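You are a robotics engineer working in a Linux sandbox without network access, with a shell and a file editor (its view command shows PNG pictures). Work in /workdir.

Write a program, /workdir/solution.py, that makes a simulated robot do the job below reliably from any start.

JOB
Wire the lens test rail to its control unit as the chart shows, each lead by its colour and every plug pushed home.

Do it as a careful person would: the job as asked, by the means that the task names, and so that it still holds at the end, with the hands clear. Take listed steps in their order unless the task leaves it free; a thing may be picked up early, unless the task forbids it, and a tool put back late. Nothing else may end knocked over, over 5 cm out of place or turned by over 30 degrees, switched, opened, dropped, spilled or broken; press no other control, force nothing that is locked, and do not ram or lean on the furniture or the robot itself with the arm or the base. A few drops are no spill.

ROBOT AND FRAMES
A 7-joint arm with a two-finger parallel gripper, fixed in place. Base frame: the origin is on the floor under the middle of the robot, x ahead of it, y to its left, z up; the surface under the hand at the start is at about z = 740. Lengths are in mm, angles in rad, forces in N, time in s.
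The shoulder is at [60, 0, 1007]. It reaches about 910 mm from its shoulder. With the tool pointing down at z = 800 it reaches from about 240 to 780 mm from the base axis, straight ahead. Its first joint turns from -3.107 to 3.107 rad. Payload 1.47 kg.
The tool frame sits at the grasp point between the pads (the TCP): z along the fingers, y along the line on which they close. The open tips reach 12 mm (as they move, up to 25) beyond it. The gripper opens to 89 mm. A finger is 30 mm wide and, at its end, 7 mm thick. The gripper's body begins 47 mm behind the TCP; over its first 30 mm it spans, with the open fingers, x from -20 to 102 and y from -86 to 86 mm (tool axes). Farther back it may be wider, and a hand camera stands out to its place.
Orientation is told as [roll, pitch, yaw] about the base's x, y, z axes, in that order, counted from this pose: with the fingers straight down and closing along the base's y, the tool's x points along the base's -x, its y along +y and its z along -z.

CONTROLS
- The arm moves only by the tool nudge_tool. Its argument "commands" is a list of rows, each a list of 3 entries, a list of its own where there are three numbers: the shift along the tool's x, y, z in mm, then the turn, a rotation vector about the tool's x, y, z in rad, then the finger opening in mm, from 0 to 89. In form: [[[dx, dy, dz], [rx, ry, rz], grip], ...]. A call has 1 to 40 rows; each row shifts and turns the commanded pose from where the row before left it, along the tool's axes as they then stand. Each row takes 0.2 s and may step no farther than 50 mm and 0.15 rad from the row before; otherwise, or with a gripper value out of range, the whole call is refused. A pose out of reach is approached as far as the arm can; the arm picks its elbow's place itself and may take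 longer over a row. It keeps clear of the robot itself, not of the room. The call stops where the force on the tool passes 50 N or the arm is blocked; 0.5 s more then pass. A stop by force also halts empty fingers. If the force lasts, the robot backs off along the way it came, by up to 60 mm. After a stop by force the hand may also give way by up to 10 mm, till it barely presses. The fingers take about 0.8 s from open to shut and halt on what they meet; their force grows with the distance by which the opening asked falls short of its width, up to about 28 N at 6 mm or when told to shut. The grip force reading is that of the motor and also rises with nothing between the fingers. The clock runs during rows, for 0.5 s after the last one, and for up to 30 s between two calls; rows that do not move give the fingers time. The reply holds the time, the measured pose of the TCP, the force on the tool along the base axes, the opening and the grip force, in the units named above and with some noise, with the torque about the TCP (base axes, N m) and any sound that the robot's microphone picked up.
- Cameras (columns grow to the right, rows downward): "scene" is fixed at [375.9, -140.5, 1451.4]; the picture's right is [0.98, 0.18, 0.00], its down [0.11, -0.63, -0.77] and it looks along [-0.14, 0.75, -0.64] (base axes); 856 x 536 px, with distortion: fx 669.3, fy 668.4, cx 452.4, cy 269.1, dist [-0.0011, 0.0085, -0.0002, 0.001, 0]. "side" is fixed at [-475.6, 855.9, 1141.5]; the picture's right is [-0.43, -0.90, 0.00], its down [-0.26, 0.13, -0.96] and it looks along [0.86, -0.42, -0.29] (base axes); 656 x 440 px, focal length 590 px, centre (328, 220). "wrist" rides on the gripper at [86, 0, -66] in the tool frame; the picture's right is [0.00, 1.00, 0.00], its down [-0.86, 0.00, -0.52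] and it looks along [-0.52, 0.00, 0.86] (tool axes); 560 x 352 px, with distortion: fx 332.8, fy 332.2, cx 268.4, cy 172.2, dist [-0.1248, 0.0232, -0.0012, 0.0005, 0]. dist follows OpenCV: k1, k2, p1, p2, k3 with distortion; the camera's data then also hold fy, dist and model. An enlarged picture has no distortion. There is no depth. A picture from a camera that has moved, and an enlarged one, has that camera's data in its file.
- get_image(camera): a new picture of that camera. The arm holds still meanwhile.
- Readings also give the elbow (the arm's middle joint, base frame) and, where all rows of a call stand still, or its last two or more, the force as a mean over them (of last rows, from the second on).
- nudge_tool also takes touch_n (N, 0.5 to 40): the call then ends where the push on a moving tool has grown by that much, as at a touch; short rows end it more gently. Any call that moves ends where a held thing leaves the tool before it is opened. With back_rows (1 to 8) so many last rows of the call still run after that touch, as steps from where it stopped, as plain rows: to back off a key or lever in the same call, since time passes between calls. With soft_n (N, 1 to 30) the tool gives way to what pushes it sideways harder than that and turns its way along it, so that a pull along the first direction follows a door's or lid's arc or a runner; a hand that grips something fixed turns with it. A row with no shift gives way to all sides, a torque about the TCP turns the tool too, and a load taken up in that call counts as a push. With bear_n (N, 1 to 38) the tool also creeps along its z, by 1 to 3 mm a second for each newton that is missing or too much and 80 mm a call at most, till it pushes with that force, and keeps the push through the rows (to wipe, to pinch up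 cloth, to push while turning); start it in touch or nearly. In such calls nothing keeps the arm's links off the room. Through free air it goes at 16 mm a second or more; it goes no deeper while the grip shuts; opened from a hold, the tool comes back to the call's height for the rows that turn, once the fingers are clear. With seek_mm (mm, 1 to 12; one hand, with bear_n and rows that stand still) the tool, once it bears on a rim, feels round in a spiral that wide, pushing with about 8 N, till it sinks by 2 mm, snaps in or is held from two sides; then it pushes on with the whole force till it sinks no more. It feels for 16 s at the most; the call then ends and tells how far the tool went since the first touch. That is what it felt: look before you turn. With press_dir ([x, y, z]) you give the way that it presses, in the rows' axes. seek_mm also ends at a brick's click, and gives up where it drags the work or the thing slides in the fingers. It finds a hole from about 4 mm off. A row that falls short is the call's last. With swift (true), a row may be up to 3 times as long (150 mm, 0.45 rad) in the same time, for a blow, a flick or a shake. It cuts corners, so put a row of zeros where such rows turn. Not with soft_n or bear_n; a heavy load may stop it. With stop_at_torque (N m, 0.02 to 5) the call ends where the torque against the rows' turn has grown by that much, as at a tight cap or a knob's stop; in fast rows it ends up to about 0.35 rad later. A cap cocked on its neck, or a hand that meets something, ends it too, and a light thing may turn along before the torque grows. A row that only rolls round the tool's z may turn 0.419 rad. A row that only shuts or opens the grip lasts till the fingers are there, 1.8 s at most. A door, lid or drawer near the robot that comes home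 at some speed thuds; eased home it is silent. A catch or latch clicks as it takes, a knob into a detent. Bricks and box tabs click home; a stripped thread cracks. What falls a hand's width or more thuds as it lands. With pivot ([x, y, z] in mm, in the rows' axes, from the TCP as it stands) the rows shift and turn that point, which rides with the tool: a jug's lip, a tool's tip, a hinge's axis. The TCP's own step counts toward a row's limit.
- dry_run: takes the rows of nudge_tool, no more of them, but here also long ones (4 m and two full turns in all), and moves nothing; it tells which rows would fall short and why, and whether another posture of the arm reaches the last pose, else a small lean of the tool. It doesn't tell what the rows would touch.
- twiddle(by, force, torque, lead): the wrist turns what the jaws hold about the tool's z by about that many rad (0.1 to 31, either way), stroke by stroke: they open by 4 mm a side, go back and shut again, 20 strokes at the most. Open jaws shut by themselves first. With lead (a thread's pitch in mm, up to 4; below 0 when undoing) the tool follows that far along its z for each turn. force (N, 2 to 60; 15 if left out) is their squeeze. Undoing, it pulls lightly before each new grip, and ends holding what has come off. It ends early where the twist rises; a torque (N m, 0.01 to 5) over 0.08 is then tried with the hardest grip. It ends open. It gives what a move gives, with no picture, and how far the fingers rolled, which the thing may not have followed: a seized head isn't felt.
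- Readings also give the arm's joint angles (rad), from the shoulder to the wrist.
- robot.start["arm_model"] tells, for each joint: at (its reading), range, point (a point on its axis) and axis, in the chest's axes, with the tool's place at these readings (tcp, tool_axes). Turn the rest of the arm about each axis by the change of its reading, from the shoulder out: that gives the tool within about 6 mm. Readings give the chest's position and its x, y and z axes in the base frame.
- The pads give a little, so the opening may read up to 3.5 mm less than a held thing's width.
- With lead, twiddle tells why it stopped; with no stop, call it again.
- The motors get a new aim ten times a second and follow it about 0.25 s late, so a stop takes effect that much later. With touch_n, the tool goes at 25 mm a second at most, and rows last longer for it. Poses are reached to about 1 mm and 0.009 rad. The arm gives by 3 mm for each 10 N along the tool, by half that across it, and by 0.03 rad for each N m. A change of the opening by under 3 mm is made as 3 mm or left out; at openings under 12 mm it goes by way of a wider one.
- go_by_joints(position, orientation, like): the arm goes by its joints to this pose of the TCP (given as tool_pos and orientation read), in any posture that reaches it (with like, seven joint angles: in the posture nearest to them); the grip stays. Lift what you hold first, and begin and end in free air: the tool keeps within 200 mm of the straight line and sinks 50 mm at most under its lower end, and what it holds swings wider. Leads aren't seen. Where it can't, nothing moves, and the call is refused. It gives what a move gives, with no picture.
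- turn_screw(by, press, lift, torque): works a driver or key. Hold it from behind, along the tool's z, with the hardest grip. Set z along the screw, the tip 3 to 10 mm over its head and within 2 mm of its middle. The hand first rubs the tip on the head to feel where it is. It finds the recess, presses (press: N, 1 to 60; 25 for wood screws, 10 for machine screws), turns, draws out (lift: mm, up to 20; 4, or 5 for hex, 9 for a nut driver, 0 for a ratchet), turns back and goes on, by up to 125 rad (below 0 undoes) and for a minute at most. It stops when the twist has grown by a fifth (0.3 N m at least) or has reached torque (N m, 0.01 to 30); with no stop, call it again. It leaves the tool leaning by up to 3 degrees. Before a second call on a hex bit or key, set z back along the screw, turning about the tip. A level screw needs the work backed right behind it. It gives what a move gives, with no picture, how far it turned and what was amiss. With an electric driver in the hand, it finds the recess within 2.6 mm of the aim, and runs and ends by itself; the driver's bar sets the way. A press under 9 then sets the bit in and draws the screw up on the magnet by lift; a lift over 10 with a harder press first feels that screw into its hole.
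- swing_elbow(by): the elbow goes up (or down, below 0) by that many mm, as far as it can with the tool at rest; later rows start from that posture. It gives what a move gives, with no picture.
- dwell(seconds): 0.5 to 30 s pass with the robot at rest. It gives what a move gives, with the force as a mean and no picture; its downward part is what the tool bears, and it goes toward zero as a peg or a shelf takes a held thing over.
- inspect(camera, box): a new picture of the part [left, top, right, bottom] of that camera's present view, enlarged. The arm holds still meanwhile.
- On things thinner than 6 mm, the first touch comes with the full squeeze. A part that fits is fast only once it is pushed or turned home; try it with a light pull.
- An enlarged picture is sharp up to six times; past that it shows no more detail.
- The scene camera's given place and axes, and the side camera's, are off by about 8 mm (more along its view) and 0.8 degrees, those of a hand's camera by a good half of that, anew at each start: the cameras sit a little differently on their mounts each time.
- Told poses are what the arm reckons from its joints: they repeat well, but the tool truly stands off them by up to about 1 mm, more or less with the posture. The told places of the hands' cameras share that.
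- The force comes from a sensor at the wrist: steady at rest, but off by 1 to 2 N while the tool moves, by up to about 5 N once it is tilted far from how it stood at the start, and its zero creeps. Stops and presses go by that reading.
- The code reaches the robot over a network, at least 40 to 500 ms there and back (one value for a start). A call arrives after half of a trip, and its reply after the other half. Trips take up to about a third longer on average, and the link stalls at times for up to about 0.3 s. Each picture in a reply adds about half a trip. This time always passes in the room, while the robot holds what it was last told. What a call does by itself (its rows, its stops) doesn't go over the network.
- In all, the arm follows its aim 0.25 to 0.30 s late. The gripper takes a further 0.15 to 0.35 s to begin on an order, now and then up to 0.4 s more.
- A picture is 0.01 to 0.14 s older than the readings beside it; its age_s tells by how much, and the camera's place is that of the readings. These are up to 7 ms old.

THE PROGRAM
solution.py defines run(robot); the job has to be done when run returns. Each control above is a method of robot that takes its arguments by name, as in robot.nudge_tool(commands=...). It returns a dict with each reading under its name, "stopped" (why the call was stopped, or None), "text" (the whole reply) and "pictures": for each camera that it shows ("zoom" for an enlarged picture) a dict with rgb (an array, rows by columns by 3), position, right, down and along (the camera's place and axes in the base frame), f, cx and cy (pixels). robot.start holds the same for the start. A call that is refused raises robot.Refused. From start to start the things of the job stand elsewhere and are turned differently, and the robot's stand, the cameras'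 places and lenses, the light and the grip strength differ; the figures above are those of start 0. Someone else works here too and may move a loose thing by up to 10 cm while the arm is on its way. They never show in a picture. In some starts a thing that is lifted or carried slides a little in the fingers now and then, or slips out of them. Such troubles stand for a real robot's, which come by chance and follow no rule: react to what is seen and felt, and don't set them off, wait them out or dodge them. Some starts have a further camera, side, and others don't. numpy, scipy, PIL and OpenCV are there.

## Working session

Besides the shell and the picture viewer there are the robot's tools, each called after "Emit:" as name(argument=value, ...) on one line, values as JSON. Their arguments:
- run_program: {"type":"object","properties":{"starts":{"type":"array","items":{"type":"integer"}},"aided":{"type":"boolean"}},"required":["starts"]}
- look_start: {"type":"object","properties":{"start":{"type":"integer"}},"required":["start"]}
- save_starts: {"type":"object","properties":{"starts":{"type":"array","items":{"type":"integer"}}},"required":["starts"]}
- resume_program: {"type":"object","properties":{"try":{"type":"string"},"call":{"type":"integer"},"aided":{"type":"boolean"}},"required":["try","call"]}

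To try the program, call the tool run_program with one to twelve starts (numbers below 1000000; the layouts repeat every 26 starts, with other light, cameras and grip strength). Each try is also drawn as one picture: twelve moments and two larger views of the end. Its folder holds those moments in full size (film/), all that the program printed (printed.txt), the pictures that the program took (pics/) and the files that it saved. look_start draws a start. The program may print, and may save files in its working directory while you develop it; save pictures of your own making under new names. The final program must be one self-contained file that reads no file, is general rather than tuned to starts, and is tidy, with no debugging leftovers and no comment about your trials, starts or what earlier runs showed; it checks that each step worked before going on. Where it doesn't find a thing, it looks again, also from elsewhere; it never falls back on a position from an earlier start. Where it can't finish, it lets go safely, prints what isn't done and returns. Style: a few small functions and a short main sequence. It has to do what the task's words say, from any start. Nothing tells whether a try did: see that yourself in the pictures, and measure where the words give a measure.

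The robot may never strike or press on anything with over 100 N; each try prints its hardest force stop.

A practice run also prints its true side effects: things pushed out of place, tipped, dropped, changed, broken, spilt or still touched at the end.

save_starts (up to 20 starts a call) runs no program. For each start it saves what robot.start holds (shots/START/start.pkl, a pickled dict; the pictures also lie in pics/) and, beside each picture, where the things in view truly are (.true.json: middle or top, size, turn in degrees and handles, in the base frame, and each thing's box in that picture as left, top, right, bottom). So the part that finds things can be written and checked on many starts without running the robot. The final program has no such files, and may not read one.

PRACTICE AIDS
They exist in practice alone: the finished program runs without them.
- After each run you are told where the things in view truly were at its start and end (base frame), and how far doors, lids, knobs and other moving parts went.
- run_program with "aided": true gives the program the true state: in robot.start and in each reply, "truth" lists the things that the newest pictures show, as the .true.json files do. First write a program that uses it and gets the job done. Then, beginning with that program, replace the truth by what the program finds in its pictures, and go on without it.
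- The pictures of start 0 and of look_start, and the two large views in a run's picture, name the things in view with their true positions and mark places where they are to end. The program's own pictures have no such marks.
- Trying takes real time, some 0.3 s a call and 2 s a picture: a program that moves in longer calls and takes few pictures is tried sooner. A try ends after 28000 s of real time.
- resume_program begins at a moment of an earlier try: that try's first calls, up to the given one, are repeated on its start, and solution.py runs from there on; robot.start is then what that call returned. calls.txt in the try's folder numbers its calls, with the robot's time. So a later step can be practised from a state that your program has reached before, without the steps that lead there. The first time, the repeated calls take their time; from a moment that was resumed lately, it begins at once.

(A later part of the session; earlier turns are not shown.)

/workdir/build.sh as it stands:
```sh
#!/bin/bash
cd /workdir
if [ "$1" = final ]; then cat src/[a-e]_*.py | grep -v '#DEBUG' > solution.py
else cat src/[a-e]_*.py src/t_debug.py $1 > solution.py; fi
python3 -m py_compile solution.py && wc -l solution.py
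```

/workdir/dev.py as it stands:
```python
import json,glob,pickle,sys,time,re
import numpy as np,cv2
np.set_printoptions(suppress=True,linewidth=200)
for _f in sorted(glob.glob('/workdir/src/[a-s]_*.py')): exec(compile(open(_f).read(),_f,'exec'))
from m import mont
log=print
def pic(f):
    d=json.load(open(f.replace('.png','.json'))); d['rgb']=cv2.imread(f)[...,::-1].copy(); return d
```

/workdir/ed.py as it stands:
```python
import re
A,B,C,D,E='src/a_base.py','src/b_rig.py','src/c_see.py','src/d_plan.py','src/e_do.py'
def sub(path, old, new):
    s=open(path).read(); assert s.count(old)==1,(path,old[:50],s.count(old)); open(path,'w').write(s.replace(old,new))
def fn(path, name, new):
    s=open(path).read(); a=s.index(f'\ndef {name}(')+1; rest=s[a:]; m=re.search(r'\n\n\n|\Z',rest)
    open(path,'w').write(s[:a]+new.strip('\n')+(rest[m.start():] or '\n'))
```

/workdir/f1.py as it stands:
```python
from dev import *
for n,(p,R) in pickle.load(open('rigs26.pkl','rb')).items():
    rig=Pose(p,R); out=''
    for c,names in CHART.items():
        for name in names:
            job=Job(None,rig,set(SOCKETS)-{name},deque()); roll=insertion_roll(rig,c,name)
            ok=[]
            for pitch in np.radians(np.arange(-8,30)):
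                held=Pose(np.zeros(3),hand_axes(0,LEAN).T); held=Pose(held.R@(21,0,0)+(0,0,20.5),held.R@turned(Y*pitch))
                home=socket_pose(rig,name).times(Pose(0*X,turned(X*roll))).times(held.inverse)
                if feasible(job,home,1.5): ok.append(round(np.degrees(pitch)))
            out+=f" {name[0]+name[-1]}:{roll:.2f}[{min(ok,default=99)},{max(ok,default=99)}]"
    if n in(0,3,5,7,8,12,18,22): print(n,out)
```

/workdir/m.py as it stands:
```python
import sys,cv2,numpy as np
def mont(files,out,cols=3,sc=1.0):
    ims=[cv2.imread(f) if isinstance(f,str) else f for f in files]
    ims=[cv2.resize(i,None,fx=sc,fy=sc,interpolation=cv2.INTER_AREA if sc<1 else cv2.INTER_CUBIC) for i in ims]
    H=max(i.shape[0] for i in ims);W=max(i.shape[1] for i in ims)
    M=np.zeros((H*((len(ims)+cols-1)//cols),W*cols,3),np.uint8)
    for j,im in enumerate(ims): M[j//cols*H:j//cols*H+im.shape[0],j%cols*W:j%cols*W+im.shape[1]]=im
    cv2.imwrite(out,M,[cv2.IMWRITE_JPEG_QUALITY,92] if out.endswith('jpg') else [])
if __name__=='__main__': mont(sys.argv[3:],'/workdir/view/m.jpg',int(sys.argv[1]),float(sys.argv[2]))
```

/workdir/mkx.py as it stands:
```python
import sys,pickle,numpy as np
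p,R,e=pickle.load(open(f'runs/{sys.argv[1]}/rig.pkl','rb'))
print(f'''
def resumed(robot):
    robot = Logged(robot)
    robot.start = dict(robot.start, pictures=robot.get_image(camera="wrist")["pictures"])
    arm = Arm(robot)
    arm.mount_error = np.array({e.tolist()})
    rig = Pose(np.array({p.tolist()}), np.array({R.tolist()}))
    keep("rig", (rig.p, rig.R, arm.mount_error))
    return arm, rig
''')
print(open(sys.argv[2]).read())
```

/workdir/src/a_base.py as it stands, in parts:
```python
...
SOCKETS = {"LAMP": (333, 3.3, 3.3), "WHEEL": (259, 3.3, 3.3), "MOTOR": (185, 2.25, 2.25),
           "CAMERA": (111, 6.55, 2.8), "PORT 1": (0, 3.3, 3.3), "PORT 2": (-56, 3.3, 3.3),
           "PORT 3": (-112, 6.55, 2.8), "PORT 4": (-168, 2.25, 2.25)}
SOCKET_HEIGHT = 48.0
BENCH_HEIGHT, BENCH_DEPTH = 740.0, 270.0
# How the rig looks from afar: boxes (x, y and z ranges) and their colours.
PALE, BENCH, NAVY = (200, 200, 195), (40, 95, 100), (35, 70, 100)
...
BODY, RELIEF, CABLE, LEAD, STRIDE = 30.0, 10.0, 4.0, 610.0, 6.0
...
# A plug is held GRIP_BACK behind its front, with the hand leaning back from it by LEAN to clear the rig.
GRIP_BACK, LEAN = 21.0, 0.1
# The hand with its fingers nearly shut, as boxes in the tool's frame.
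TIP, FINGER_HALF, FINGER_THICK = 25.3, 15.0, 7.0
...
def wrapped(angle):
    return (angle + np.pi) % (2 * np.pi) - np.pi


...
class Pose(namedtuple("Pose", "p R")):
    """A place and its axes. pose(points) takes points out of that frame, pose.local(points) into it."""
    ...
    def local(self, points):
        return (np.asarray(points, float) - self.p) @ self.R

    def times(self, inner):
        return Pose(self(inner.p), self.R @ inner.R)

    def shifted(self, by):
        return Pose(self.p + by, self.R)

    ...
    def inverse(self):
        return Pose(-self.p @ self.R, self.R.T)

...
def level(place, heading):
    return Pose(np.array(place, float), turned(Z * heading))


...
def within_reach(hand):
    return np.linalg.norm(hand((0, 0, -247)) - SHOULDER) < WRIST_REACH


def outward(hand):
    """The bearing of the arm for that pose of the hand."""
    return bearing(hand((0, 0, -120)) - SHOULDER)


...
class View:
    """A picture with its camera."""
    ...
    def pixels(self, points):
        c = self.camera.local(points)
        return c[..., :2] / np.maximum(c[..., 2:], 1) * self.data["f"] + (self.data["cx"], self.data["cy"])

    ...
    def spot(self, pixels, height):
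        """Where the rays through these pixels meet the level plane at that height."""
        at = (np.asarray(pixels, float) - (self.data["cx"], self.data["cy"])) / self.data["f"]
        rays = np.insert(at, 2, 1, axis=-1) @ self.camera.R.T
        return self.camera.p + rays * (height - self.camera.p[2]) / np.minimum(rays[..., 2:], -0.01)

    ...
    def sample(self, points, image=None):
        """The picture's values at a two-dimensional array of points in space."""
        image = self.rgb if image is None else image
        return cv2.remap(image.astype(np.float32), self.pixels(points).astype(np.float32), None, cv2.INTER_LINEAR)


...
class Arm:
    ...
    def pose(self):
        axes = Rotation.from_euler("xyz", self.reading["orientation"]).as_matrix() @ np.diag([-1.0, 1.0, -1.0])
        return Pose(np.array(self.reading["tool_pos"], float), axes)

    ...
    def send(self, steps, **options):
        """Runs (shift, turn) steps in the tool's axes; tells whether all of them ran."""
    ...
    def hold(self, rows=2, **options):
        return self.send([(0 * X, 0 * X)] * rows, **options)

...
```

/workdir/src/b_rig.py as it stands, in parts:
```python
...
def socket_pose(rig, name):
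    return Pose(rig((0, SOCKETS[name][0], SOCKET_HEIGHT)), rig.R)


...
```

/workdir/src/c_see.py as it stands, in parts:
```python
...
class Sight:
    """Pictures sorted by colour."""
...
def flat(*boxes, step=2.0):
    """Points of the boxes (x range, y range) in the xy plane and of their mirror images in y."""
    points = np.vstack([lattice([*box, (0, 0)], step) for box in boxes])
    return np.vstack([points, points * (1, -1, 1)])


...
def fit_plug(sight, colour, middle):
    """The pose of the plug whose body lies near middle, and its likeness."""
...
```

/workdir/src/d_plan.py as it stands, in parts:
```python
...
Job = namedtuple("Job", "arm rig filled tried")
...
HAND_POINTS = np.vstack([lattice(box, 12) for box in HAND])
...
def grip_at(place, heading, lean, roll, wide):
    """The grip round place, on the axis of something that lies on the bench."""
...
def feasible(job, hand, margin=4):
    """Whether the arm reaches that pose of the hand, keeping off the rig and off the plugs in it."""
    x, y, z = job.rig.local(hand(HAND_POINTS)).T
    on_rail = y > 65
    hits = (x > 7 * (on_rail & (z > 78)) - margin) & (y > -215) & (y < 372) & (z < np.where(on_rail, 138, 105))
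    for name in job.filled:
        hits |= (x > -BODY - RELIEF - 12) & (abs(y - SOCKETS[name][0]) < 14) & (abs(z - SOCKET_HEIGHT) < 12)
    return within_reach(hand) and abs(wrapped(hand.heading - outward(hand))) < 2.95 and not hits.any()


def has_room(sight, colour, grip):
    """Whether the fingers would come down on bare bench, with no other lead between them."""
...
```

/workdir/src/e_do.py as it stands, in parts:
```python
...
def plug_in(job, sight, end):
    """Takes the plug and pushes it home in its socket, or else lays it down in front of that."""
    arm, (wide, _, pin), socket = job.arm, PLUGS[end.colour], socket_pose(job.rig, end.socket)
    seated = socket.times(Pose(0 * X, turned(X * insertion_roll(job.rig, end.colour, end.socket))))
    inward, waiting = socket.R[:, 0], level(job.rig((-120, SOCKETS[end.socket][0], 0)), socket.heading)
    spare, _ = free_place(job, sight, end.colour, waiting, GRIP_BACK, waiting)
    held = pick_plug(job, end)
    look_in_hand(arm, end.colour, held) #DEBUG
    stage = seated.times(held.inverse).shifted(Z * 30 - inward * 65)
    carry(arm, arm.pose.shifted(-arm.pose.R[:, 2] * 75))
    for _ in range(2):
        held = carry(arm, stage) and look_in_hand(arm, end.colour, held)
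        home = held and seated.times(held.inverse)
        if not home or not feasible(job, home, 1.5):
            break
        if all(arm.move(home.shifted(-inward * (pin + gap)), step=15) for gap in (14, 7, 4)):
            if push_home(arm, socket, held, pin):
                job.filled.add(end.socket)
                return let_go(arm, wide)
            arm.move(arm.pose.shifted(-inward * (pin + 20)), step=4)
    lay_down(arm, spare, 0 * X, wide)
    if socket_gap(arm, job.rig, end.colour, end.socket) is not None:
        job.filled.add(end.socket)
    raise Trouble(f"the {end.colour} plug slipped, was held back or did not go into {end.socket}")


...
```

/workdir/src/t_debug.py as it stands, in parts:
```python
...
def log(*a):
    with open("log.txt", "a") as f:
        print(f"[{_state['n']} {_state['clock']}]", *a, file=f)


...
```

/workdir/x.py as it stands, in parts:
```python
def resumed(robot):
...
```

```bash
cd /workdir && cat > g3.py <<'E'
from dev import *
run='014_start4'
p,R,me=pickle.load(open(f'runs/{run}/rig.pkl','rb')); rig=Pose(p,R)
L=lambda n:View(pickle.load(open(f'runs/{run}/pic{n:03d}.pkl','rb')),me)
V={n:L(n) for n in (3,9,21)}
def tri(a,pa,b,pb):
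    A=[];B=[]
    for v,q in ((V[a],pa),(V[b],pb)):
        d=v.spot(np.array(q,float),740)-v.camera.p; d/=np.linalg.norm(d); M=np.eye(3)-np.outer(d,d); A.append(M); B.append(M@v.camera.p)
    return rig.local(np.linalg.lstsq(np.vstack(A),np.concatenate(B),rcond=None)[0]).round()
ims=[]
for z in (115,125,135):
    P=rig(np.dstack([*np.meshgrid(np.arange(90,-10,-.5),np.arange(370,230,-.5),indexing='ij'),np.full((200,280),float(z))]))
    a,b=[np.uint8(255*(V[n].sample(P).mean(2)/255)**.6) for n in (3,21)]
    ims.append(np.dstack([a,a,b]))
ims+= [cv2.resize(V[3].rgb[:120,20:188,::-1],(280,200),interpolation=cv2.INTER_CUBIC)]
mont(ims,'view/m.jpg',4,1)
E
python3 g3.py
```

```text
(no output)
```

View /workdir/view/m.jpg

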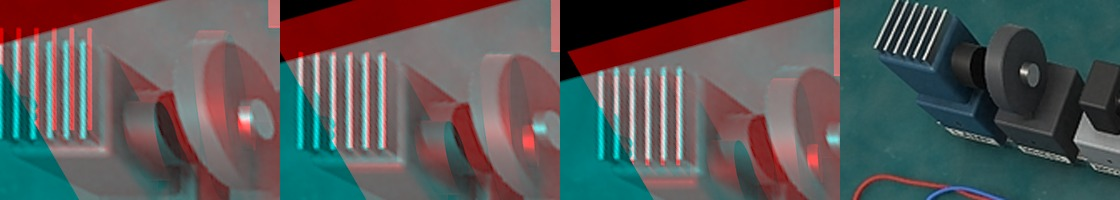

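```bash
cd /workdir && python3 - <<'E'
from ed import *
sub(A,'''# How the rig looks from afar''','''# The room that the rig takes up, as blocks: the x of the front, the range of y and the height.
RIG_BLOCKS = [(0, -215, 65, 105), (0, 65, 372, 78), (7, 65, 272, 138), (7, 272, 308, 121), (7, 308, 372, 131)]
# How the rig looks from afar''')
sub(D,'''    on_rail = y > 65
    hits = (x > 7 * (on_rail & (z > 78)) - margin) & (y > -215) & (y < 372) & (z < np.where(on_rail, 138, 105))''','''    hits = np.any([(x > front - margin) & (y > right) & (y < left) & (z < top)
                   for front, right, left, top in RIG_BLOCKS], 0)''')
E
./build.sh; python3 f1.py
```

```text
1044 solution.py
0  WL:0.10[-4,29] P1:0.00[-8,29] LP:0.35[-3,29] P2:0.00[-8,29] CA:0.00[-4,29] P3:0.00[-8,29] MR:0.00[-4,29] P4:-0.00[-8,29]
3  WL:0.10[-3,29] P1:0.00[-8,29] LP:0.40[-4,29] P2:0.00[-8,29] CA:0.00[-4,29] P3:0.00[-8,29] MR:0.00[-4,29] P4:-0.00[-8,29]
5  WL:0.00[-2,29] P1:0.00[-8,29] LP:0.30[-4,29] P2:0.00[-8,29] CA:0.00[-4,29] P3:0.00[-8,29] MR:0.00[-4,29] P4:0.00[-8,29]
7  WL:0.00[-3,29] P1:0.00[-8,29] LP:0.25[-3,29] P2:0.00[-8,29] CA:0.00[-4,29] P3:-0.00[-8,29] MR:0.00[-4,29] P4:-0.00[-8,29]
8  WL:0.00[-4,29] P1:0.00[-8,29] LP:0.00[-2,29] P2:0.00[-8,29] CA:0.00[-4,29] P3:-0.00[-8,29] MR:0.00[-4,29] P4:-0.00[-8,29]
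12  WL:0.00[-4,29] P1:0.00[-8,29] LP:0.05[-3,29] P2:0.00[-8,29] CA:0.00[-4,29] P3:0.00[-8,29] MR:0.00[-4,29] P4:0.00[-8,29]
18  WL:0.00[-4,29] P1:0.00[-8,29] LP:0.10[-4,29] P2:0.00[-8,29] CA:0.00[-4,29] P3:0.00[-8,29] MR:0.00[-4,29] P4:0.00[-8,29]
22  WL:0.00[-4,29] P1:0.00[-8,29] LP:0.00[-4,29] P2:0.00[-8,29] CA:0.00[-4,29] P3:0.00[-8,29] MR:0.00[-4,29] P4:-0.00[-8,29]
```

```bash
cd /workdir && python3 - <<'E'
from ed import *
sub(A,'GRIP_BACK, LEAN = 21.0, 0.1\n','GRIP_BACK, LEAN = 21.0, 0.12\n')
fn(D,'feasible','''
def keeps_clear(job, hand, margin):
    """Whether the hand keeps off the rig and off the plugs in it."""
    x, y, z = job.rig.local(hand(HAND_POINTS)).T
    hits = [(x > front - margin) & (y > right) & (y < left) & (z < top) for front, right, left, top in RIG_BLOCKS]
    hits += [(x > -BODY - RELIEF - 12) & (abs(y - SOCKETS[name][0]) < 14) & (abs(z - SOCKET_HEIGHT) < 12)
             for name in job.filled]
    return not np.any(hits)


def feasible(job, hand, margin=4):
    return within_reach(hand) and abs(wrapped(hand.heading - outward(hand))) < 2.95 and keeps_clear(job, hand, margin)
''')
sub(E,'not feasible(job, home, 1.5)','not keeps_clear(job, home, 1.5)')
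E
sed -i 's/if feasible(job,home,1.5)/if keeps_clear(job,home,1.5)/' f1.py; ./build.sh; python3 f1.py | head -3
```

```text
1047 solution.py
0  WL:0.05[-5,29] P1:0.00[-8,29] LP:0.30[-5,29] P2:0.00[-8,29] CA:0.00[-5,29] P3:0.00[-8,29] MR:0.00[-5,29] P4:-0.00[-8,29]
3  WL:0.10[-5,29] P1:0.00[-8,29] LP:0.35[-5,29] P2:0.00[-8,29] CA:0.00[-5,29] P3:0.00[-8,29] MR:0.00[-5,29] P4:-0.00[-8,29]
5  WL:0.00[-5,29] P1:0.00[-8,29] LP:0.30[-5,29] P2:0.00[-8,29] CA:0.00[-5,29] P3:0.00[-8,29] MR:0.00[-5,29] P4:0.00[-8,29]
```

Emit:
run_program(starts=[11,4,3,9])

```text
start 11: the program crashed; ended at 613 s after 277 calls; force stops 0; side effects: none; picture: runs/019_start11/film.png
truly, at the start (base frame, mm): yellow lead middle [456.0, 356.0, 742.0]; yellow plug middle [346.0, 436.0, 746.0], turned 75.0 degrees; yellow plug middle [358.0, 482.0, 746.0], turned 75.0 degrees; red lead middle [153.0, 630.0, 743.0]; red plug middle [281.0, 537.0, 746.0], turned -121.0 degrees; red plug middle [300.0, 579.0, 746.0], turned -117.0 degrees; white lead middle [386.0, 265.0, 742.0]; white plug middle [258.0, 357.0, 745.0], turned 45.0 degrees; white plug middle [292.0, 392.0, 745.0], turned 45.0 degrees; blue lead middle [100.0, 602.0, 743.0]; blue plug middle [193.0, 467.0, 746.0], turned -139.0 degrees; blue plug middle [220.0, 505.0, 746.0], turned -127.0 degrees
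truly, at the end (base frame, mm): yellow lead middle [409.0, 377.0, 751.0]; yellow plug middle [346.0, 436.0, 747.0], turned 77.0 degrees; yellow plug middle [364.0, 526.0, 789.0], turned -45.0 degrees; red lead middle [191.0, 543.0, 765.0]; red plug middle [129.0, 761.0, 788.0], turned 136.0 degrees; red plug middle [404.0, 486.0, 789.0], turned 135.0 degrees; white lead middle [401.0, 281.0, 752.0]; white plug middle [258.0, 358.0, 745.0], turned 45.0 degrees; white plug middle [444.0, 446.0, 788.0], turned -45.0 degrees; blue lead middle [271.0, 446.0, 762.0]; blue plug middle [485.0, 409.0, 788.0], turned -45.0 degrees; blue plug middle [235.0, 658.0, 788.0], turned -45.0 degrees
Trying again: the red lead does not lie free where it was seen
Trying again: the red lead does not lie free where it was seen
Traceback (most recent call last):
  File "solution.py", line 1004, in run
    next_step(job)
    ~~~~~~~~~^^^^^
  File "solution.py", line 969, in next_step
    holds = [(end, *free) for end in stuck if (free := free_part(job, sight, end))]
                                                       ~~~~~~~~~^^^^^^^^^^^^^^^^^
  File "solution.py", line 717, in free_part
    back, chord = index * STRIDE, end.line[max(index - 2, 0)] - end.line[index + 2]
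                                                                ~~~~~~~~^^^^^^^^^^^
IndexError: index 7 is out of bounds for axis 0 with size 7

start 4: the program ran to its end; ended at 912 s after 439 calls; force stops 0; side effects: none; picture: runs/019_start4/film.png
truly, at the start (base frame, mm): yellow lead middle [442.0, 369.0, 742.0]; yellow plug middle [325.0, 476.0, 746.0], turned 39.0 degrees; yellow plug middle [363.0, 506.0, 746.0], turned 39.0 degrees; red lead middle [128.0, 667.0, 743.0]; red plug middle [209.0, 529.0, 746.0], turned -144.0 degrees; red plug middle [245.0, 567.0, 746.0], turned -146.0 degrees; white lead middle [407.0, 288.0, 742.0]; white plug middle [260.0, 345.0, 745.0], turned 60.0 degrees; white plug middle [284.0, 387.0, 745.0], turned 60.0 degrees; blue lead middle [167.0, 606.0, 744.0]; blue plug middle [211.0, 442.0, 746.0], turned -157.0 degrees; blue plug middle [247.0, 481.0, 746.0], turned -163.0 degrees
truly, at the end (base frame, mm): yellow lead middle [218.0, 488.0, 776.0]; yellow plug middle [400.0, 491.0, 789.0], turned -35.0 degrees; yellow plug middle [216.0, 674.0, 789.0], turned -35.0 degrees; red lead middle [235.0, 523.0, 757.0]; red plug middle [439.0, 451.0, 788.0], turned -47.0 degrees; red plug middle [164.0, 726.0, 788.0], turned -44.0 degrees; white lead middle [300.0, 388.0, 762.0]; white plug middle [321.0, 569.0, 788.0], turned -45.0 degrees; white plug middle [479.0, 412.0, 788.0], turned -45.0 degrees; blue lead middle [320.0, 485.0, 770.0]; blue plug middle [270.0, 623.0, 788.0], turned -46.0 degrees; blue plug middle [520.0, 374.0, 788.0], turned -45.0 degrees
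Trying again: the yellow lead does not lie free where it was seen
Trying again: the yellow lead does not lie free where it was seen
Trying again: the blue plug slipped, was held back or did not go into MOTOR
{'WHEEL': -0.4, 'PORT 1': -0.6, 'LAMP': -0.5, 'PORT 2': -0.7, 'CAMERA': -0.4, 'PORT 3': -0.4, 'MOTOR': -0.3, 'PORT 4': -0.7}
All four leads are wired and every plug is home.

start 3: the program ran to its end; ended at 805 s after 431 calls; force stops 0; side effects: none; picture: runs/019_start3/film.png
truly, at the start (base frame, mm): yellow lead middle [392.0, 318.0, 742.0]; yellow plug middle [293.0, 440.0, 746.0], turned 30.0 degrees; yellow plug middle [334.0, 464.0, 746.0], turned 30.0 degrees; red lead middle [109.0, 641.0, 742.0]; red plug middle [226.0, 535.0, 746.0], turned -123.0 degrees; red plug middle [252.0, 576.0, 746.0], turned -123.0 degrees; white lead middle [289.0, 328.0, 742.0]; white plug middle [168.0, 429.0, 745.0], turned 41.0 degrees; white plug middle [204.0, 461.0, 745.0], turned 41.0 degrees; blue lead middle [-33.0, 651.0, 742.0]; blue plug middle [95.0, 555.0, 746.0], turned -119.0 degrees; blue plug middle [117.0, 597.0, 746.0], turned -117.0 degrees
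truly, at the end (base frame, mm): yellow lead middle [183.0, 513.0, 757.0]; yellow plug middle [181.0, 709.0, 788.0], turned -44.0 degrees; yellow plug middle [365.0, 526.0, 788.0], turned -44.0 degrees; red lead middle [195.0, 554.0, 761.0]; red plug middle [403.0, 487.0, 788.0], turned -47.0 degrees; red plug middle [129.0, 761.0, 787.0], turned -44.0 degrees; white lead middle [271.0, 422.0, 758.0]; white plug middle [286.0, 604.0, 788.0], turned -43.0 degrees; white plug middle [444.0, 447.0, 788.0], turned -45.0 degrees; blue lead middle [288.0, 469.0, 779.0]; blue plug middle [485.0, 409.0, 788.0], turned -45.0 degrees; blue plug middle [235.0, 658.0, 788.0], turned -45.0 degrees
Trying again: the fingers did not take what they should
Trying again: the fingers did not take what they should
Trying again: the fingers did not take what they should
Trying again: the blue lead does not lie free where it was seen
{'WHEEL': 0.2, 'PORT 1': 0.1, 'LAMP': 0.1, 'PORT 2': 0.1, 'CAMERA': 0.7, 'PORT 3': 0.4, 'MOTOR': 0.5, 'PORT 4': -0.1}
All four leads are wired and every plug is home.

start 9: the program ran to its end; ended at 532 s after 273 calls; force stops 0; side effects: none; picture: runs/019_start9/film.png
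truly, at the start (base frame, mm): yellow lead middle [428.0, 4.0, 742.0]; yellow plug middle [467.0, 157.0, 746.0], turned -23.0 degrees; yellow plug middle [511.0, 138.0, 746.0], turned -23.0 degrees; red lead middle [440.0, 454.0, 742.0]; red plug middle [424.0, 297.0, 746.0], turned -177.0 degrees; red plug middle [472.0, 300.0, 746.0], turned -177.0 degrees; white lead middle [276.0, -9.0, 735.0]; white plug middle [337.0, 135.0, 745.0], turned -32.0 degrees; white plug middle [378.0, 109.0, 745.0], turned -32.0 degrees; blue lead middle [319.0, 365.0, 742.0]; blue plug middle [316.0, 205.0, 746.0], turned -172.0 degrees; blue plug middle [364.0, 212.0, 746.0], turned -172.0 degrees
truly, at the end (base frame, mm): yellow lead middle [366.0, 75.0, 754.0]; yellow plug middle [530.0, 114.0, 788.0], turned 90.0 degrees; yellow plug middle [435.0, 211.0, 748.0], turned 149.0 degrees; red lead middle [427.0, 469.0, 751.0]; red plug middle [424.0, 298.0, 747.0], turned -177.0 degrees; red plug middle [530.0, 447.0, 788.0], turned -90.0 degrees; white lead middle [275.0, -9.0, 735.0]; white plug middle [337.0, 135.0, 745.0], turned -32.0 degrees; white plug middle [378.0, 109.0, 745.0], turned -33.0 degrees; blue lead middle [319.0, 115.0, 741.0]; blue plug middle [436.0, -7.0, 747.0], turned -91.0 degrees; blue plug middle [471.0, 267.0, 747.0], turned -39.0 degrees
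Trying again: the yellow lead does not lie free where it was seen
Trying again: the yellow lead does not lie free where it was seen
Trying again: the yellow lead does not lie free where it was seen
Trying again: the blue plug slipped, was held back or did not go into MOTOR
Trying again: the blue plug slipped, was held back or did not go into PORT 4
Trying again: the blue plug slipped, was held back or did not go into PORT 4
Not done: WHEEL, MOTOR, CAMERA, PORT 2, PORT 3, PORT 4
```

```bash
cd /workdir; cat > lg.sh <<'E'
#!/bin/bash
grep -v "  cand\|\] fit\|\] rough" runs/$1/log.txt | grep -v "   \. .*None None$\|   \. inspect\|   \. .*snap$" | grep -v "   \. .*touch_n': \(3.5\|5\|3\|4\)}" | sed -E "s/\[[-0-9., ]{40,}\] //; s/; the commanded pose.*//; s/ +/ /g; s/^\[([0-9]+) [0-9.]+\]/\1/; s/\. nudge \{'commands': [0-9]+, //; s/the force on the tool changed by as much as was asked/touch/; s/\[ /[/g; s/\. /,/g; s/\.\]/]/g" | cut -c1-${2:-170}
E
./lg.sh 019_start9 | grep -v "touched\|free place"
```

```text
25 ends w>PORT 3[-159,7]R r>LAMP[-72,170]R y>PORT 1[-28,38]C r>PORT 2[-120,168]R w>CAMERA[-200,33]R b>MOTOR[-179,84]R b>PORT 4[-227,78]R y>WHEEL[-72,57]R
25 haul yellow 18.0 [-35,21,2]
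28 TROUBLE the yellow lead does not lie free where it was seen
32 ends w>PORT 3[-159,7]R r>LAMP[-72,170]R y>PORT 1[-28,38]C r>PORT 2[-120,168]R w>CAMERA[-200,33]R b>MOTOR[-180,85]R b>PORT 4[-227,78]R y>WHEEL[-72,57]R
32 haul yellow 6.0 [-30,33,2]
35 TROUBLE the yellow lead does not lie free where it was seen
39 ends w>PORT 3[-159,7]R r>LAMP[-72,170]R y>PORT 1[-28,38]C r>PORT 2[-120,168]R w>CAMERA[-200,33]R b>MOTOR[-179,85]R b>PORT 4[-227,78]R y>WHEEL[-72,57]R
39 haul yellow 30.0 [-39,10,2]
42 TROUBLE the yellow lead does not lie free where it was seen
46 ends w>PORT 3[-159,7]R r>LAMP[-72,170]R y>PORT 1[-28,38]C w>CAMERA[-200,32]R r>PORT 2[-120,168]R b>MOTOR[-179,86]R b>PORT 4[-227,78]R y>WHEEL[-72,56]R
46 haul yellow 84.0 [-61,-40,2]
54 lowest 0.08 roll -0.1 [0.3 -0.1 0.1]
55 width 1.9
66 ends w>PORT 3[-159,7] r>LAMP[-72,171]R y>PORT 1[-93,66]R b>MOTOR[-179,85]R w>CAMERA[-200,33]R r>PORT 2[-120,168]R b>PORT 4[-227,78]R y>WHEEL[-100,110]R
69 close red LAMP [-71.8 170.8 6.5] -87.5 0.89 0.0
74 lowest 0.19 roll 0.0 [0.3 -0.2 0,]
75 width 12.7
76 in hand red [-0.2 0,-0.4] -1.1 0.72 12.7
79 in hand red [-0.7 0,0.6] -2.3 0.79 13.2
83 push 5 [-5.6 0.5 0.3] [-5.1 -2.2 2.5] 
84 push 9 [-4,0.3 0.2] [-8.7 -0.9 0.6] 
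85 push 13 [-3.1 0.4 0.4] [-13.5 -2,-0.1] 
86 push 16 [-2.7 0.3 0.5] [-15.5 -0.3 0,] 
87 push 19 [1.2 0.3 0.3] [-19.9 -1.7 0.1] snap
88 push 1.5 [1.4 0.4 0.2] [-0.7 -0.5 2.3] snap
94 ends w>PORT 3[-159,7] b>MOTOR[-179,85]R y>PORT 1[-93,65]R w>CAMERA[-200,33]R b>PORT 4[-227,78]R r>PORT 2[-120,169]R y>WHEEL[-100,110]R
97 close blue MOTOR [-179.1 84.9 6.5] -82.7 0.89 0.0
102 lowest 0.49 roll 0.0 [0.2 -0.3 0.1]
103 width 12.7
104 in hand blue [0.1 -0,0.1] -1.3 0.74 12.7
107 in hand blue [-0.9 0,0.3] -4.6 0.76 12.7
111 push 5 [-11.7 0.1 0.3] [-4.4 -0.5 1.6] 
112 'bear_n': 8, 'press_dir': [1.0, 0.01, 0.03], 'seek_mm': 4, 'pivot': [34.93, -0.0, 23.81]} [515.4, 298.9, 811.4] [-1.0, -0.4, -0.2] 12.7 stopped in row 10: it sank and
112 push 8 [-5.7 0.8 0.9] [-0.9 -0.3 -0.1] 
113 push 9 [-5.7 0.7 0.8] [-9,-1.2 2.4] 
114 push 13 [-5.7 0.7 0.9] [-13.3 -1,1.5] 
115 push 16 [-5.6 0.4 1,] [-14.2 -0.7 -1.1] 
116 push 19 [-5.6 0.4 1,] [-18.2 -0.8 0.3] 
117 push 22 [-5.5 0.5 1,] [-22.6 -1.7 0.9] 
118 push 25 [-5.5 0.4 1,] [-25,0.4 -1,] 
119 push 1.5 [-5.7 0.5 0.6] [-2.5 -2.9 3.6] 
122 in hand blue [0.3 0,0.5] -0.4 0.77 12.7
126 push 5 [-11.7 0.4 -0.1] [-5.5 -1.1 2.7] 
127 'bear_n': 8, 'press_dir': [1.0, -0.0, 0.03], 'seek_mm': 4, 'pivot': [35.29, -0.0, 23.22]} [515.3, 298.3, 811.3] [-1.0, -0.1, 0.1] 12.7 stopped in row 10: it sank and 
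127 push 8 [-5.5 0.4 1.2] [-0.8 0.1 0.2] 
128 push 9 [-5.5 0.4 1.3] [-10.8 -2.1 3.6] 
129 push 13 [-5.1 0.2 1.4] [-13.2 -0.4 -0.9] 
130 push 16 [-5.1 0.1 1.5] [-17,-0.5 0.4] 
131 push 19 [-5.1 0.1 1.5] [-19.1 -0.9 -0.2] 
132 push 22 [-5,0.1 1.5] [-21.9 -0.3 -0.6] 
133 push 25 [-4.9 0.1 1.4] [-25.2 -0.2 0.7] 
134 push 1.5 [-5.2 0.3 0.8] [-0.5 0.3 0.1] 
143 gap MOTOR None
143 TROUBLE the blue plug slipped, was held back or did not go into MOTOR
147 ends w>PORT 3[-159,7] y>PORT 1[-93,65]R b>PORT 4[-227,78]R b>PORT 4[-67,165]R r>PORT 2[-120,168]R w>CAMERA[-200,33]R y>WHEEL[-100,109]R
150 close yellow PORT 1 [-92.1 66.2 6.5] 78.8 0.89 0.0
155 lowest 0.59 roll 0.0 [0,-0.2 0.4]
156 width 12.7
157 in hand yellow [-0,0,0.4] -1.4 0.73 12.7
160 in hand yellow [-0.1 0,1.1] -0.0 0.79 12.7
164 push 5 [-6.5 0.6 0.5] [-3.6 -0.1 2.4] 
165 push 9 [-4,0.6 0.7] [-9.8 -0.6 1.9] 
166 push 13 [-3.4 0.6 1,] [-13.4 -0.4 0.6] 
167 push 16 [1.2 0.6 0.7] [-16,0.8 -1.2] snap
168 push 1.5 [1.4 0.7 0.5] [-3.7 0.1 1.7] snap
174 ends w>PORT 3[-159,7] b>PORT 4[-227,78]R b>PORT 4[-67,164]R r>PORT 2[-120,169]R w>CAMERA[-200,33] y>WHEEL[-104,111]R
177 close blue PORT 4 [-226.3 78,6.5] -79.5 0.89 -0.0
182 lowest 0.59 roll 0.0 [0,-0.4 0.2]
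183 width 12.7
184 in hand blue [0.1 -0,0.5] -1.3 0.73 12.7
187 in hand blue [-1.4 0,0.6] -4.6 0.8 12.7
191 push 5 [-9.5 0.6 0.6] [-4.7 1.3 2.4] 
192 push 9 [-6.3 0.5 0.8] [-9.8 -0.3 1,] 
193 push 13 [-6.3 0.5 0.8] [-12.9 -0.3 0,] 
194 push 16 [-6.3 0.4 0.8] [-13.4 0.7 -1.4] 
195 push 19 [-6.2 0.5 0.8] [-18.4 -0,0.9] 
196 push 22 [-6.1 0.7 0.9] [-22,0.3 -0.6] 
197 push 25 [-6.1 0.7 1,] [-25.1 0.4 0.9] 
198 push 1.5 [-6,0.6 0.5] [-2.1 1.7 0.7] 
201 in hand blue [0.2 0,-0.7] 1.0 0.8 12.7
205 push 5 [-9.4 0.5 0,] [-4.5 1.5 0.5] 
206 push 9 [-5.9 0.6 -0.1] [-9.3 -0,1.1] 
207 push 13 [-5.7 0.6 0,] [-11.4 0.2 0.3] 
208 push 16 [-5.8 0.8 0,] [-15.7 0.6 -0.7] 
209 push 19 [-5.6 0.9 0.1] [-20,-0,1.8] 
210 push 22 [-5.6 0.8 0.1] [-22.1 1.1 0,] 
211 push 25 [-5.4 0.6 0.3] [-24.4 -0.6 -0.9] 
212 push 1.5 [-5.7 0.5 -0.2] [-1.2 2.2 0.1] 
221 gap PORT 4 None
221 TROUBLE the blue plug slipped, was held back or did not go into PORT 4
225 ends w>PORT 3[-159,7] b>PORT 4[-96,-174]R b>MOTOR[-67,162]R y>WHEEL[-103,110] r>PORT 2[-120,169]R w>CAMERA[-200,33]
228 close blue PORT 4 [-96.1 -172.2 6.5] -6.5 0.87 -0.0
233 lowest 0.29 roll 0.0 [0,-0.2 0.4]
234 width 12.7
235 in hand blue [0.5 0,0.9] 0.1 0.72 12.7
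238 in hand blue [-0.2 0,0.1] -3.7 0.81 12.7
242 push 5 [-9.1 0.6 0.9] [-4.5 1.3 2.2] 
243 push 9 [-5.9 0.7 0.7] [-9.3 -0.4 1.8] 
244 push 13 [-5.8 0.7 0.8] [-11.4 0.7 -0.3] 
245 push 16 [-5.8 0.7 0.9] [-15.3 -0,-0.1] 
246 push 19 [-5.8 0.6 0.9] [-17.1 -0,-0.6] 
247 push 22 [-5.7 0.6 0.9] [-22.8 0.3 2.4] 
248 push 25 [-5.6 0.7 1,] [-24.3 -0.6 -1.3] 
249 push 1.5 [-5.8 0.5 0.6] [-2.3 2.1 3.5] 
252 in hand blue [0.1 0,-0.1] -0.4 0.79 12.7
256 push 5 [-11.7 0.2 0,] [-5.4 1,2.8] 
257 'bear_n': 8, 'press_dir': [1.0, 0.0, 0.04], 'seek_mm': 4, 'pivot': [34.38, -0.0, 23.88]} [515.7, -53.7, 810.9] [-1.2, 0.1, 0.6] 12.7 stopped in row 10: it sank and be
257 push 8 [-5.6 0.7 0.6] [-1,0.3 0.6] 
258 push 9 [-5.6 0.7 0.6] [-8.5 0.4 2.4] 
259 push 13 [-5.9 0.7 0.8] [-13,-0.3 0.2] 
260 push 16 [-5.8 0.7 0.8] [-17.3 -0.2 1.1] 
261 push 19 [-5.7 0.7 0.8] [-18.5 -0.2 -1.2] 
262 push 22 [-5.7 0.6 0.8] [-21.8 -0.1 0.3] 
263 push 25 [-5.4 0.9 0.8] [-23.8 0.1 -0.3] 
264 push 1.5 [-5.5 0.7 0.5] [-2.1 -1.2 0.7] 
273 gap PORT 4 None
273 TROUBLE the blue plug slipped, was held back or did not go into PORT 4
```

```bash
cd /workdir && cat > e3.py <<'E'
def run(robot):
    arm, rig = resumed(robot)
    arm.opening = 0
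    colour, name, pin = "blue", "MOTOR", 14
    socket = socket_pose(rig, name); inward = socket.R[:, 0]
    held = arm.pose.inverse.times(socket.shifted(-inward * (pin + 4)))
    arm.hold(3); zero, tz = arm.force, np.array(arm.reading["ft_torque"])
    def show(tag, truth=True):
        plug = arm.pose.times(held); F = arm.force - zero
        M = np.array(arm.reading["ft_torque"]) - tz - np.cross(plug(X * 9) - arm.pose.p, F) / 1000
        T = min((t for t in robot.get_image(camera="wrist")["truth"] if t["name"] == "blue plug"), key=lambda t: np.linalg.norm(t["centre"] - plug.p)) if truth else {}
        print(tag, socket.local(plug.p).round(1), np.degrees(Rotation.from_matrix(plug.R @ socket.R.T).as_rotvec() @ socket.R).round(1), (F @ socket.R).round(1), (M @ socket.R).round(3), arm.sounds, *[T.get(k) for k in ("centre", "yaw", "tilt", "foot_top_z")]); arm.sounds = ""
    def push(f, aside=0 * X, turn=0 * X):
        ax = arm.pose.R.T
        arm.send([(ax @ socket.R @ aside / 4, ax @ socket.R @ turn / 4)] * 4 + [(0 * X, 0 * X)] * 6, bear_n=f, press_dir=(ax @ inward).tolist(), pivot=held(X * 9).tolist())
    print(np.degrees(rig.heading)); show("before")
    for f in (5, 9, 12): 
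        push(f, 0.8 * (arm.force - zero) @ socket.R * (0, 1, 1) + Z * (f > 5)); show(f, f == 12)
    for t in (-1, -1, -1, 3, 1, 1):
        push(12, 0.8 * (arm.force - zero) @ socket.R * (0, 1, 1), Y * t * 0.035); show(t)
E
python3 mkx.py 019_start9 e3.py > x.py && ./build.sh x.py;  ./lg.sh 019_start4 | grep -A22 "close blue" | grep "close\|hand\|push [5891]" | head -60
```

```text
1078 solution.py
138 close blue MOTOR [-130,103.9 6.5] -90.0 0.89 0.0
145 in hand blue [0.1 0,-0.9] -1.1 0.67 12.9
148 in hand blue [-0.2 0,0.4] -2.1 0.76 12.9
152 push 5 [-8.6 0.2 0.7] [-5.2 -0.2 3.1] 
153 push 9 [-4.8 0.4 0.8] [-9.3 -1.1 0.8] 
154 push 13 [-4.7 0.4 0.9] [-15.7 -2,1.4] 
155 push 16 [-4.7 0.2 0.9] [-15.7 0.4 -1.2] 
156 push 19 [-4.7 0.3 0.9] [-19.2 -1,0.3] 
159 push 1.5 [-3.2 0.2 0.2] [-1.1 -0.5 2.4] 
162 in hand blue [-0.5 0,0.1] -0.7 0.79 12.9
166 push 5 [-12.1 -0.4 -0.5] [-5.6 -1.6 2.3] 
167 push 8 [-4.8 0.3 0.7] [-1.3 0.5 0.5] 
168 push 9 [-4.1 0.3 0.7] [-8.5 -2.3 2.3] 
169 push 13 [-4.2 0.2 0.8] [-13.3 -1.7 1.6] 
170 push 16 [-4.1 0.1 0.8] [-13.8 -0.2 -1.8] 
171 push 19 [-4.1 0.2 0.8] [-19.4 -1.9 1.5] 
190 close blue PORT 4 [-63.8 177.3 6.5] 24.1 0.9 -0.0
199 in hand blue [-0.8 0,-0.4] -1.6 0.75 12.9
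202 in hand blue [-0.5 0,0.3] -1.1 0.81 12.9
206 push 5 [-12.1 0.1 -0.5] [-5.9 0.1 2.5] 
207 push 8 [-4.6 -0.4 0.3] [-0.6 -0.1 0.1] 
208 push 9 [-4.1 -0.3 -0.1] [-8.2 0.3 1.9] 
209 push 13 [-3.8 -0.3 0,] [-13.8 -0.1 2.2] 
210 push 16 [-3.7 -0.4 0.3] [-16.8 -0.1 -0.7] 
211 push 19 [-3.7 -0.5 0.3] [-18.9 0.6 0.3] 
213 push 1.5 [1.3 -0.1 0.1] [-3,0.9 0.5] snap
222 close white CAMERA [-219.9 10.8 5,] 105.2 0.91 0.0
229 in hand white [0.5 0,-0.5] -0.7 0.64 16.7
232 in hand white [0.5 -0,-0.3] -0.0 0.7 17.3
250 close blue MOTOR [-208.5 198.4 6.5] -100.5 0.9 0.0
257 in hand blue [-0.4 -0,-1.3] -0.4 0.73 12.9
260 in hand blue [-0.5 0,-0.4] -0.4 0.72 12.9
264 push 5 [-9,0.3 -0.2] [-3.7 0.2 1.2] 
265 push 9 [-4.7 0.3 0,] [-8.9 -1.4 1.1] 
266 push 13 [-4,0.6 0.1] [-13.6 -0.8 0.5] 
267 push 16 [-3.6 0.5 0.2] [-16.1 -1,0.1] 
268 push 19 [-3.5 0.3 0.2] [-20,-1.8 0.1] 
270 push 1.5 [1.1 0.2 -0.1] [-2,1.1 -1.4] snap
298 close white PORT 3 [-204.1 -27.6 5,] 119.7 0.91 -0.0
```

Emit:
resume_program(try="019_start9", call=110, aided=true)

```text
start 9: the program ran to its end; ended at 221 s after 19 calls; force stops 0; side effects: tr blue lead b is still touched; picture: runs/020_start9/film.png
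truly, at the start (base frame, mm): yellow lead middle [428.0, 4.0, 742.0]; yellow plug middle [467.0, 157.0, 746.0], turned -23.0 degrees; yellow plug middle [511.0, 138.0, 746.0], turned -23.0 degrees; red lead middle [440.0, 454.0, 742.0]; red plug middle [424.0, 297.0, 746.0], turned -177.0 degrees; red plug middle [472.0, 300.0, 746.0], turned -177.0 degrees; white lead middle [276.0, -9.0, 735.0]; white plug middle [337.0, 135.0, 745.0], turned -32.0 degrees; white plug middle [378.0, 109.0, 745.0], turned -32.0 degrees; blue lead middle [319.0, 365.0, 742.0]; blue plug middle [316.0, 205.0, 746.0], turned -172.0 degrees; blue plug middle [364.0, 212.0, 746.0], turned -172.0 degrees
truly, at the end (base frame, mm): yellow lead middle [362.0, 60.0, 747.0]; yellow plug middle [449.0, 165.0, 747.0], turned 168.0 degrees; yellow plug middle [437.0, 210.0, 747.0], turned 148.0 degrees; red lead middle [427.0, 469.0, 751.0]; red plug middle [424.0, 298.0, 747.0], turned -177.0 degrees; red plug middle [530.0, 447.0, 788.0], turned -90.0 degrees; white lead middle [275.0, -9.0, 734.0]; white plug middle [337.0, 135.0, 745.0], turned -32.0 degrees; white plug middle [378.0, 109.0, 745.0], turned -33.0 degrees; blue lead middle [354.0, 368.0, 754.0]; blue plug middle [316.0, 205.0, 747.0], turned -172.0 degrees; blue plug middle [528.0, 299.0, 790.0], turned -90.0 degrees
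-0.023122941592202427
before [-17.9   0.    0.1] [0. 0. 0.] [0. 0. 0.] [0. 0. 0.]  [513.0, 299.0, 789.0] -91.0 85 [779.0, 799.0]
5 [-11.5  -0.2   0.1] [-0.1  0.2  0.2] [-4.3 -0.4  1.5] [0.02  0.019 0.004]  None None None None
9 [-6.2 -0.1  1.1] [-0.3  0.2 -0.1] [-5.6 -0.   0.5] [ 0.02  -0.001  0.013]  None None None None
12 [-5.6 -0.1  1. ] [-0.5  0.7 -0. ] [-12.6  -1.4   1.5] [ 0.003 -0.073  0.011]  [525.0, 299.0, 790.0] -91.0 85 [780.0, 800.0]
-1 [-5.6  0.1  0.9] [-0.3 -0.9  0.2] [-10.7   1.8  -1.6] [ 0.02  -0.045 -0.021]  [525.0, 299.0, 790.0] -90.0 86 [780.0, 799.0]
-1 [-3.5 -0.   0.6] [-0.4 -3.   0.1] [-12.   -1.4   1.2] [0.02  0.038 0.001]  [527.0, 299.0, 789.0] -90.0 88 [780.0, 797.0]
-1 [-3.2 -0.2 -0.1] [-0.4 -5.   0.1] [-12.3   0.7  -0.2] [-0.004  0.061  0.003]  [528.0, 299.0, 788.0] -90.0 90 [780.0, 795.0]
3 [-3.  -0.2  0.3] [-0.5  0.5  0.1] [-11.7  -0.8  -0.5] [ 0.028 -0.211  0.031]  [528.0, 299.0, 789.0] -90.0 86 [780.0, 799.0]
1 [-3.  -0.2 -0.4] [-0.4  2.7  0.1] [-12.    0.2  -2.4] [ 0.044 -0.309 -0.02 ]  [528.0, 299.0, 790.0] -90.0 86 [780.0, 799.0]
1 [-2.8 -0.2 -0.8] [-0.3  4.8  0.1] [-11.6   0.8  -1.6] [-0.011 -0.286  0.003]  [528.0, 299.0, 790.0] -90.0 86 [780.0, 799.0]
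```

```bash
cd /workdir && cat > g4.py <<'E'
from dev import *
ims=[]
for run,n,c,at in (('019_start9',28,'yellow',(-34,24)),('019_start4',28,'yellow',(-30,37)),('019_start11',28,'red',(-22,80))):
    p,R,me=pickle.load(open(f'runs/{run}/rig.pkl','rb')); rig=Pose(p,R); job=Job(None,rig,set(),deque())
    v=View(pickle.load(open(f'runs/{run}/pic{n:03d}.pkl','rb')),me); S=Sight(v)
    plug,cl=fit_plug(S,c,rig((*at,2))); print(rig.local(plug.p),cl,rig.local(v.camera.p))
    part=level((*plug(-X*18)[:2],742),plug.heading)
    grips=(grip_at(part.p+Z*4.5,part.heading+f,0,r,6.5) for r in sorted(np.arange(-6,7)/10,key=abs) for f in (0,np.pi))
    g=next((g for g in grips if feasible(job,g.hand)),None); print(g and g.hand.R[2,1], g and has_room(S,c,g))
    im=v.rgb[...,::-1].copy(); im[...,2]=np.where(S.layers[0][1]['bench']<.5,255,im[...,2])
    if g:
        for q in v.pixels(g.hand(flat(((-17.5,17.5),(6.5+S.fringe,19)))+Z*(TIP-3))): cv2.circle(im,tuple(np.int32(q)),1,(255,255,255),-1)
    ims.append(im)
mont(ims,'view/m.jpg',3,.7)
E
python3 g4.py;  ./lg.sh 019_start11 | grep -v "touched\|free place\|push [59]\|push 1[.36]\|in hand\|lowest" | head -70
```

```text
[-27.01574543  38.86101284   6.5       ] 0.8985654 [-33.48491426  21.96827473 280.0876802 ]
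0.479425538604203 False
[-27.97291446  51.55251923   6.5       ] 0.89813375 [-29.7652934   34.10863411 277.52619636]
0.479425538604203 False
[-17.81123294  68.41275466   6.5       ] 0.8916443 [-21.28494709  82.93655936 264.5336518 ]
0.479425538604203 False
19 ,go_by_joints {'position': [118.58, 671.19, 923.39], 'orientation': [-0.49, 0.4, 2.52], 'like': [1.58, 0.3, 0.0, 1.8, 0.0, 1.1, 2.2]} REFUSED it found no way there; no
25 ends b>MOTOR[-130,75]R w>PORT 3[-161,-28]R r>LAMP[-18,69]C y>PORT 1[-58,-13]C y>WHEEL[-99,-37]R b>PORT 4[-178,68]R w>CAMERA[-210,-29]R r>PORT 2[-63,52]R
25 haul red 18.0 [-24,86,2]
28 TROUBLE the red lead does not lie free where it was seen
32 ends b>MOTOR[-130,75]R w>PORT 3[-162,-29]R r>LAMP[-18,69]C y>PORT 1[-58,-13]C y>WHEEL[-99,-37]R b>PORT 4[-178,68]R w>CAMERA[-210,-29]R r>PORT 2[-63,52]R
32 haul yellow 18.0 [-49,-28,2]
43 width 12.9
53 ends b>MOTOR[-130,75]R w>PORT 3[-161,-29]R r>LAMP[-18,68]C y>PORT 1[-99,-37] y>WHEEL[-105,39]R b>PORT 4[-178,67]R r>PORT 2[-62,51]R w>CAMERA[-210,-29]R
53 haul red 30.0 [-27,97,2]
56 TROUBLE the red lead does not lie free where it was seen
60 ends b>MOTOR[-130,75]R w>PORT 3[-162,-29]R r>LAMP[-18,69]C y>PORT 1[-106,39]R y>WHEEL[-100,-37] b>PORT 4[-179,67]R r>PORT 2[-63,52]R w>CAMERA[-210,-29]R
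60 haul red 138.0 [-61,200,2]
69 width 1.3
77 ends w>PORT 3[-162,-28]R y>PORT 1[-99,-37] b>MOTOR[-130,75]R b>PORT 4[-178,68]R r>PORT 2[-86,47]R y>WHEEL[-105,40] r>PORT 2[-61,157]C w>CAMERA[-210,-29]R
77 haul red 12.0 [-73,159,2]
86 width 12.9
96 ends w>PORT 3[-162,-28]R b>MOTOR[-130,74]R r>LAMP[-85,47]R r>LAMP[-206,144]R y>PORT 1[-100,-36] y>PORT 1[-105,40] b>PORT 4[-179,68]R w>CAMERA[-210,-29]R
99 close white PORT 3 [-161.3 -28.2 5,] 89.9 0.9 0.0
105 width 17.2
114 push 8 [-1.3 0.6 0.2] [-7.1 0.6 1.1] 
123 ends b>MOTOR[-131,75]R r>LAMP[-85,46]R y>PORT 1[-100,-37] r>LAMP[-206,144]R y>PORT 1[-106,39] b>PORT 4[-179,67]R w>CAMERA[-210,-29]R
126 close blue MOTOR [-130.6 73.8 6.5] -100.5 0.9 0.0
132 width 12.9
144 push 19 [0.7 0.7 -0.7] [-19.3 -1,-0.2] snap
151 ends r>LAMP[-85,47]R r>LAMP[-206,141]R y>PORT 1[-99,-37] y>PORT 1[-105,39] b>PORT 4[-178,68]R w>CAMERA[-210,-29]R
154 close red LAMP [-85.7 46.3 6.5] -82.8 0.89 0.35
160 width 12.9
172 push 19 [0.8 0.6 0.4] [-17.9 -0.9 -0.5] snap
179 ends y>PORT 1[-99,-37] b>PORT 4[-178,68]R y>PORT 1[-105,40]R w>CAMERA[-210,-29]R r>PORT 2[-213,129]R
182 close blue PORT 4 [-178.8 67.1 6.5] -93.4 0.89 -0.0
188 width 12.9
200 push 19 [1.3 1,-0.5] [-18.2 0.2 0.4] snap
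207 ends y>PORT 1[-100,-37] w>CAMERA[-210,-29] y>PORT 1[-106,39]R r>PORT 2[-213,129]R
210 close yellow PORT 1 [-105.6 38.9 6.5] 120.5 0.89 0.0
216 width 12.9
234 ends w>CAMERA[-210,-29] y>WHEEL[-99,-37] r>PORT 2[-213,130]R
237 close red PORT 2 [-213.2 130,6.5] -57.2 0.9 0.0
243 width 12.9
252 'bear_n': 8, 'press_dir': [1.0, -0.0, 0.06], 'seek_mm': 4, 'pivot': [29.89, 0.0, 25.21]} [396.1, 479.7, 812.1] [-1.0, -1.2, 1.3] 12.9 stopped in row 10: it sank and b
252 push 8 [-5.2 0.9 0.4] [-1.5 -0.2 1.3] 
256 push 19 [-5,0.8 0.5] [-18.8 -0.4 0.9] 
257 push 22 [-4.9 0.9 0.5] [-21.4 -0.2 -0.1] 
258 push 25 [-4.8 1,0.6] [-25.4 -0.2 0.2] 
270 push 19 [0.8 0.8 0.1] [-19.9 -0.3 -1,] snap
277 ends y>WHEEL[-81,-62] w>CAMERA[-210,-29]
```

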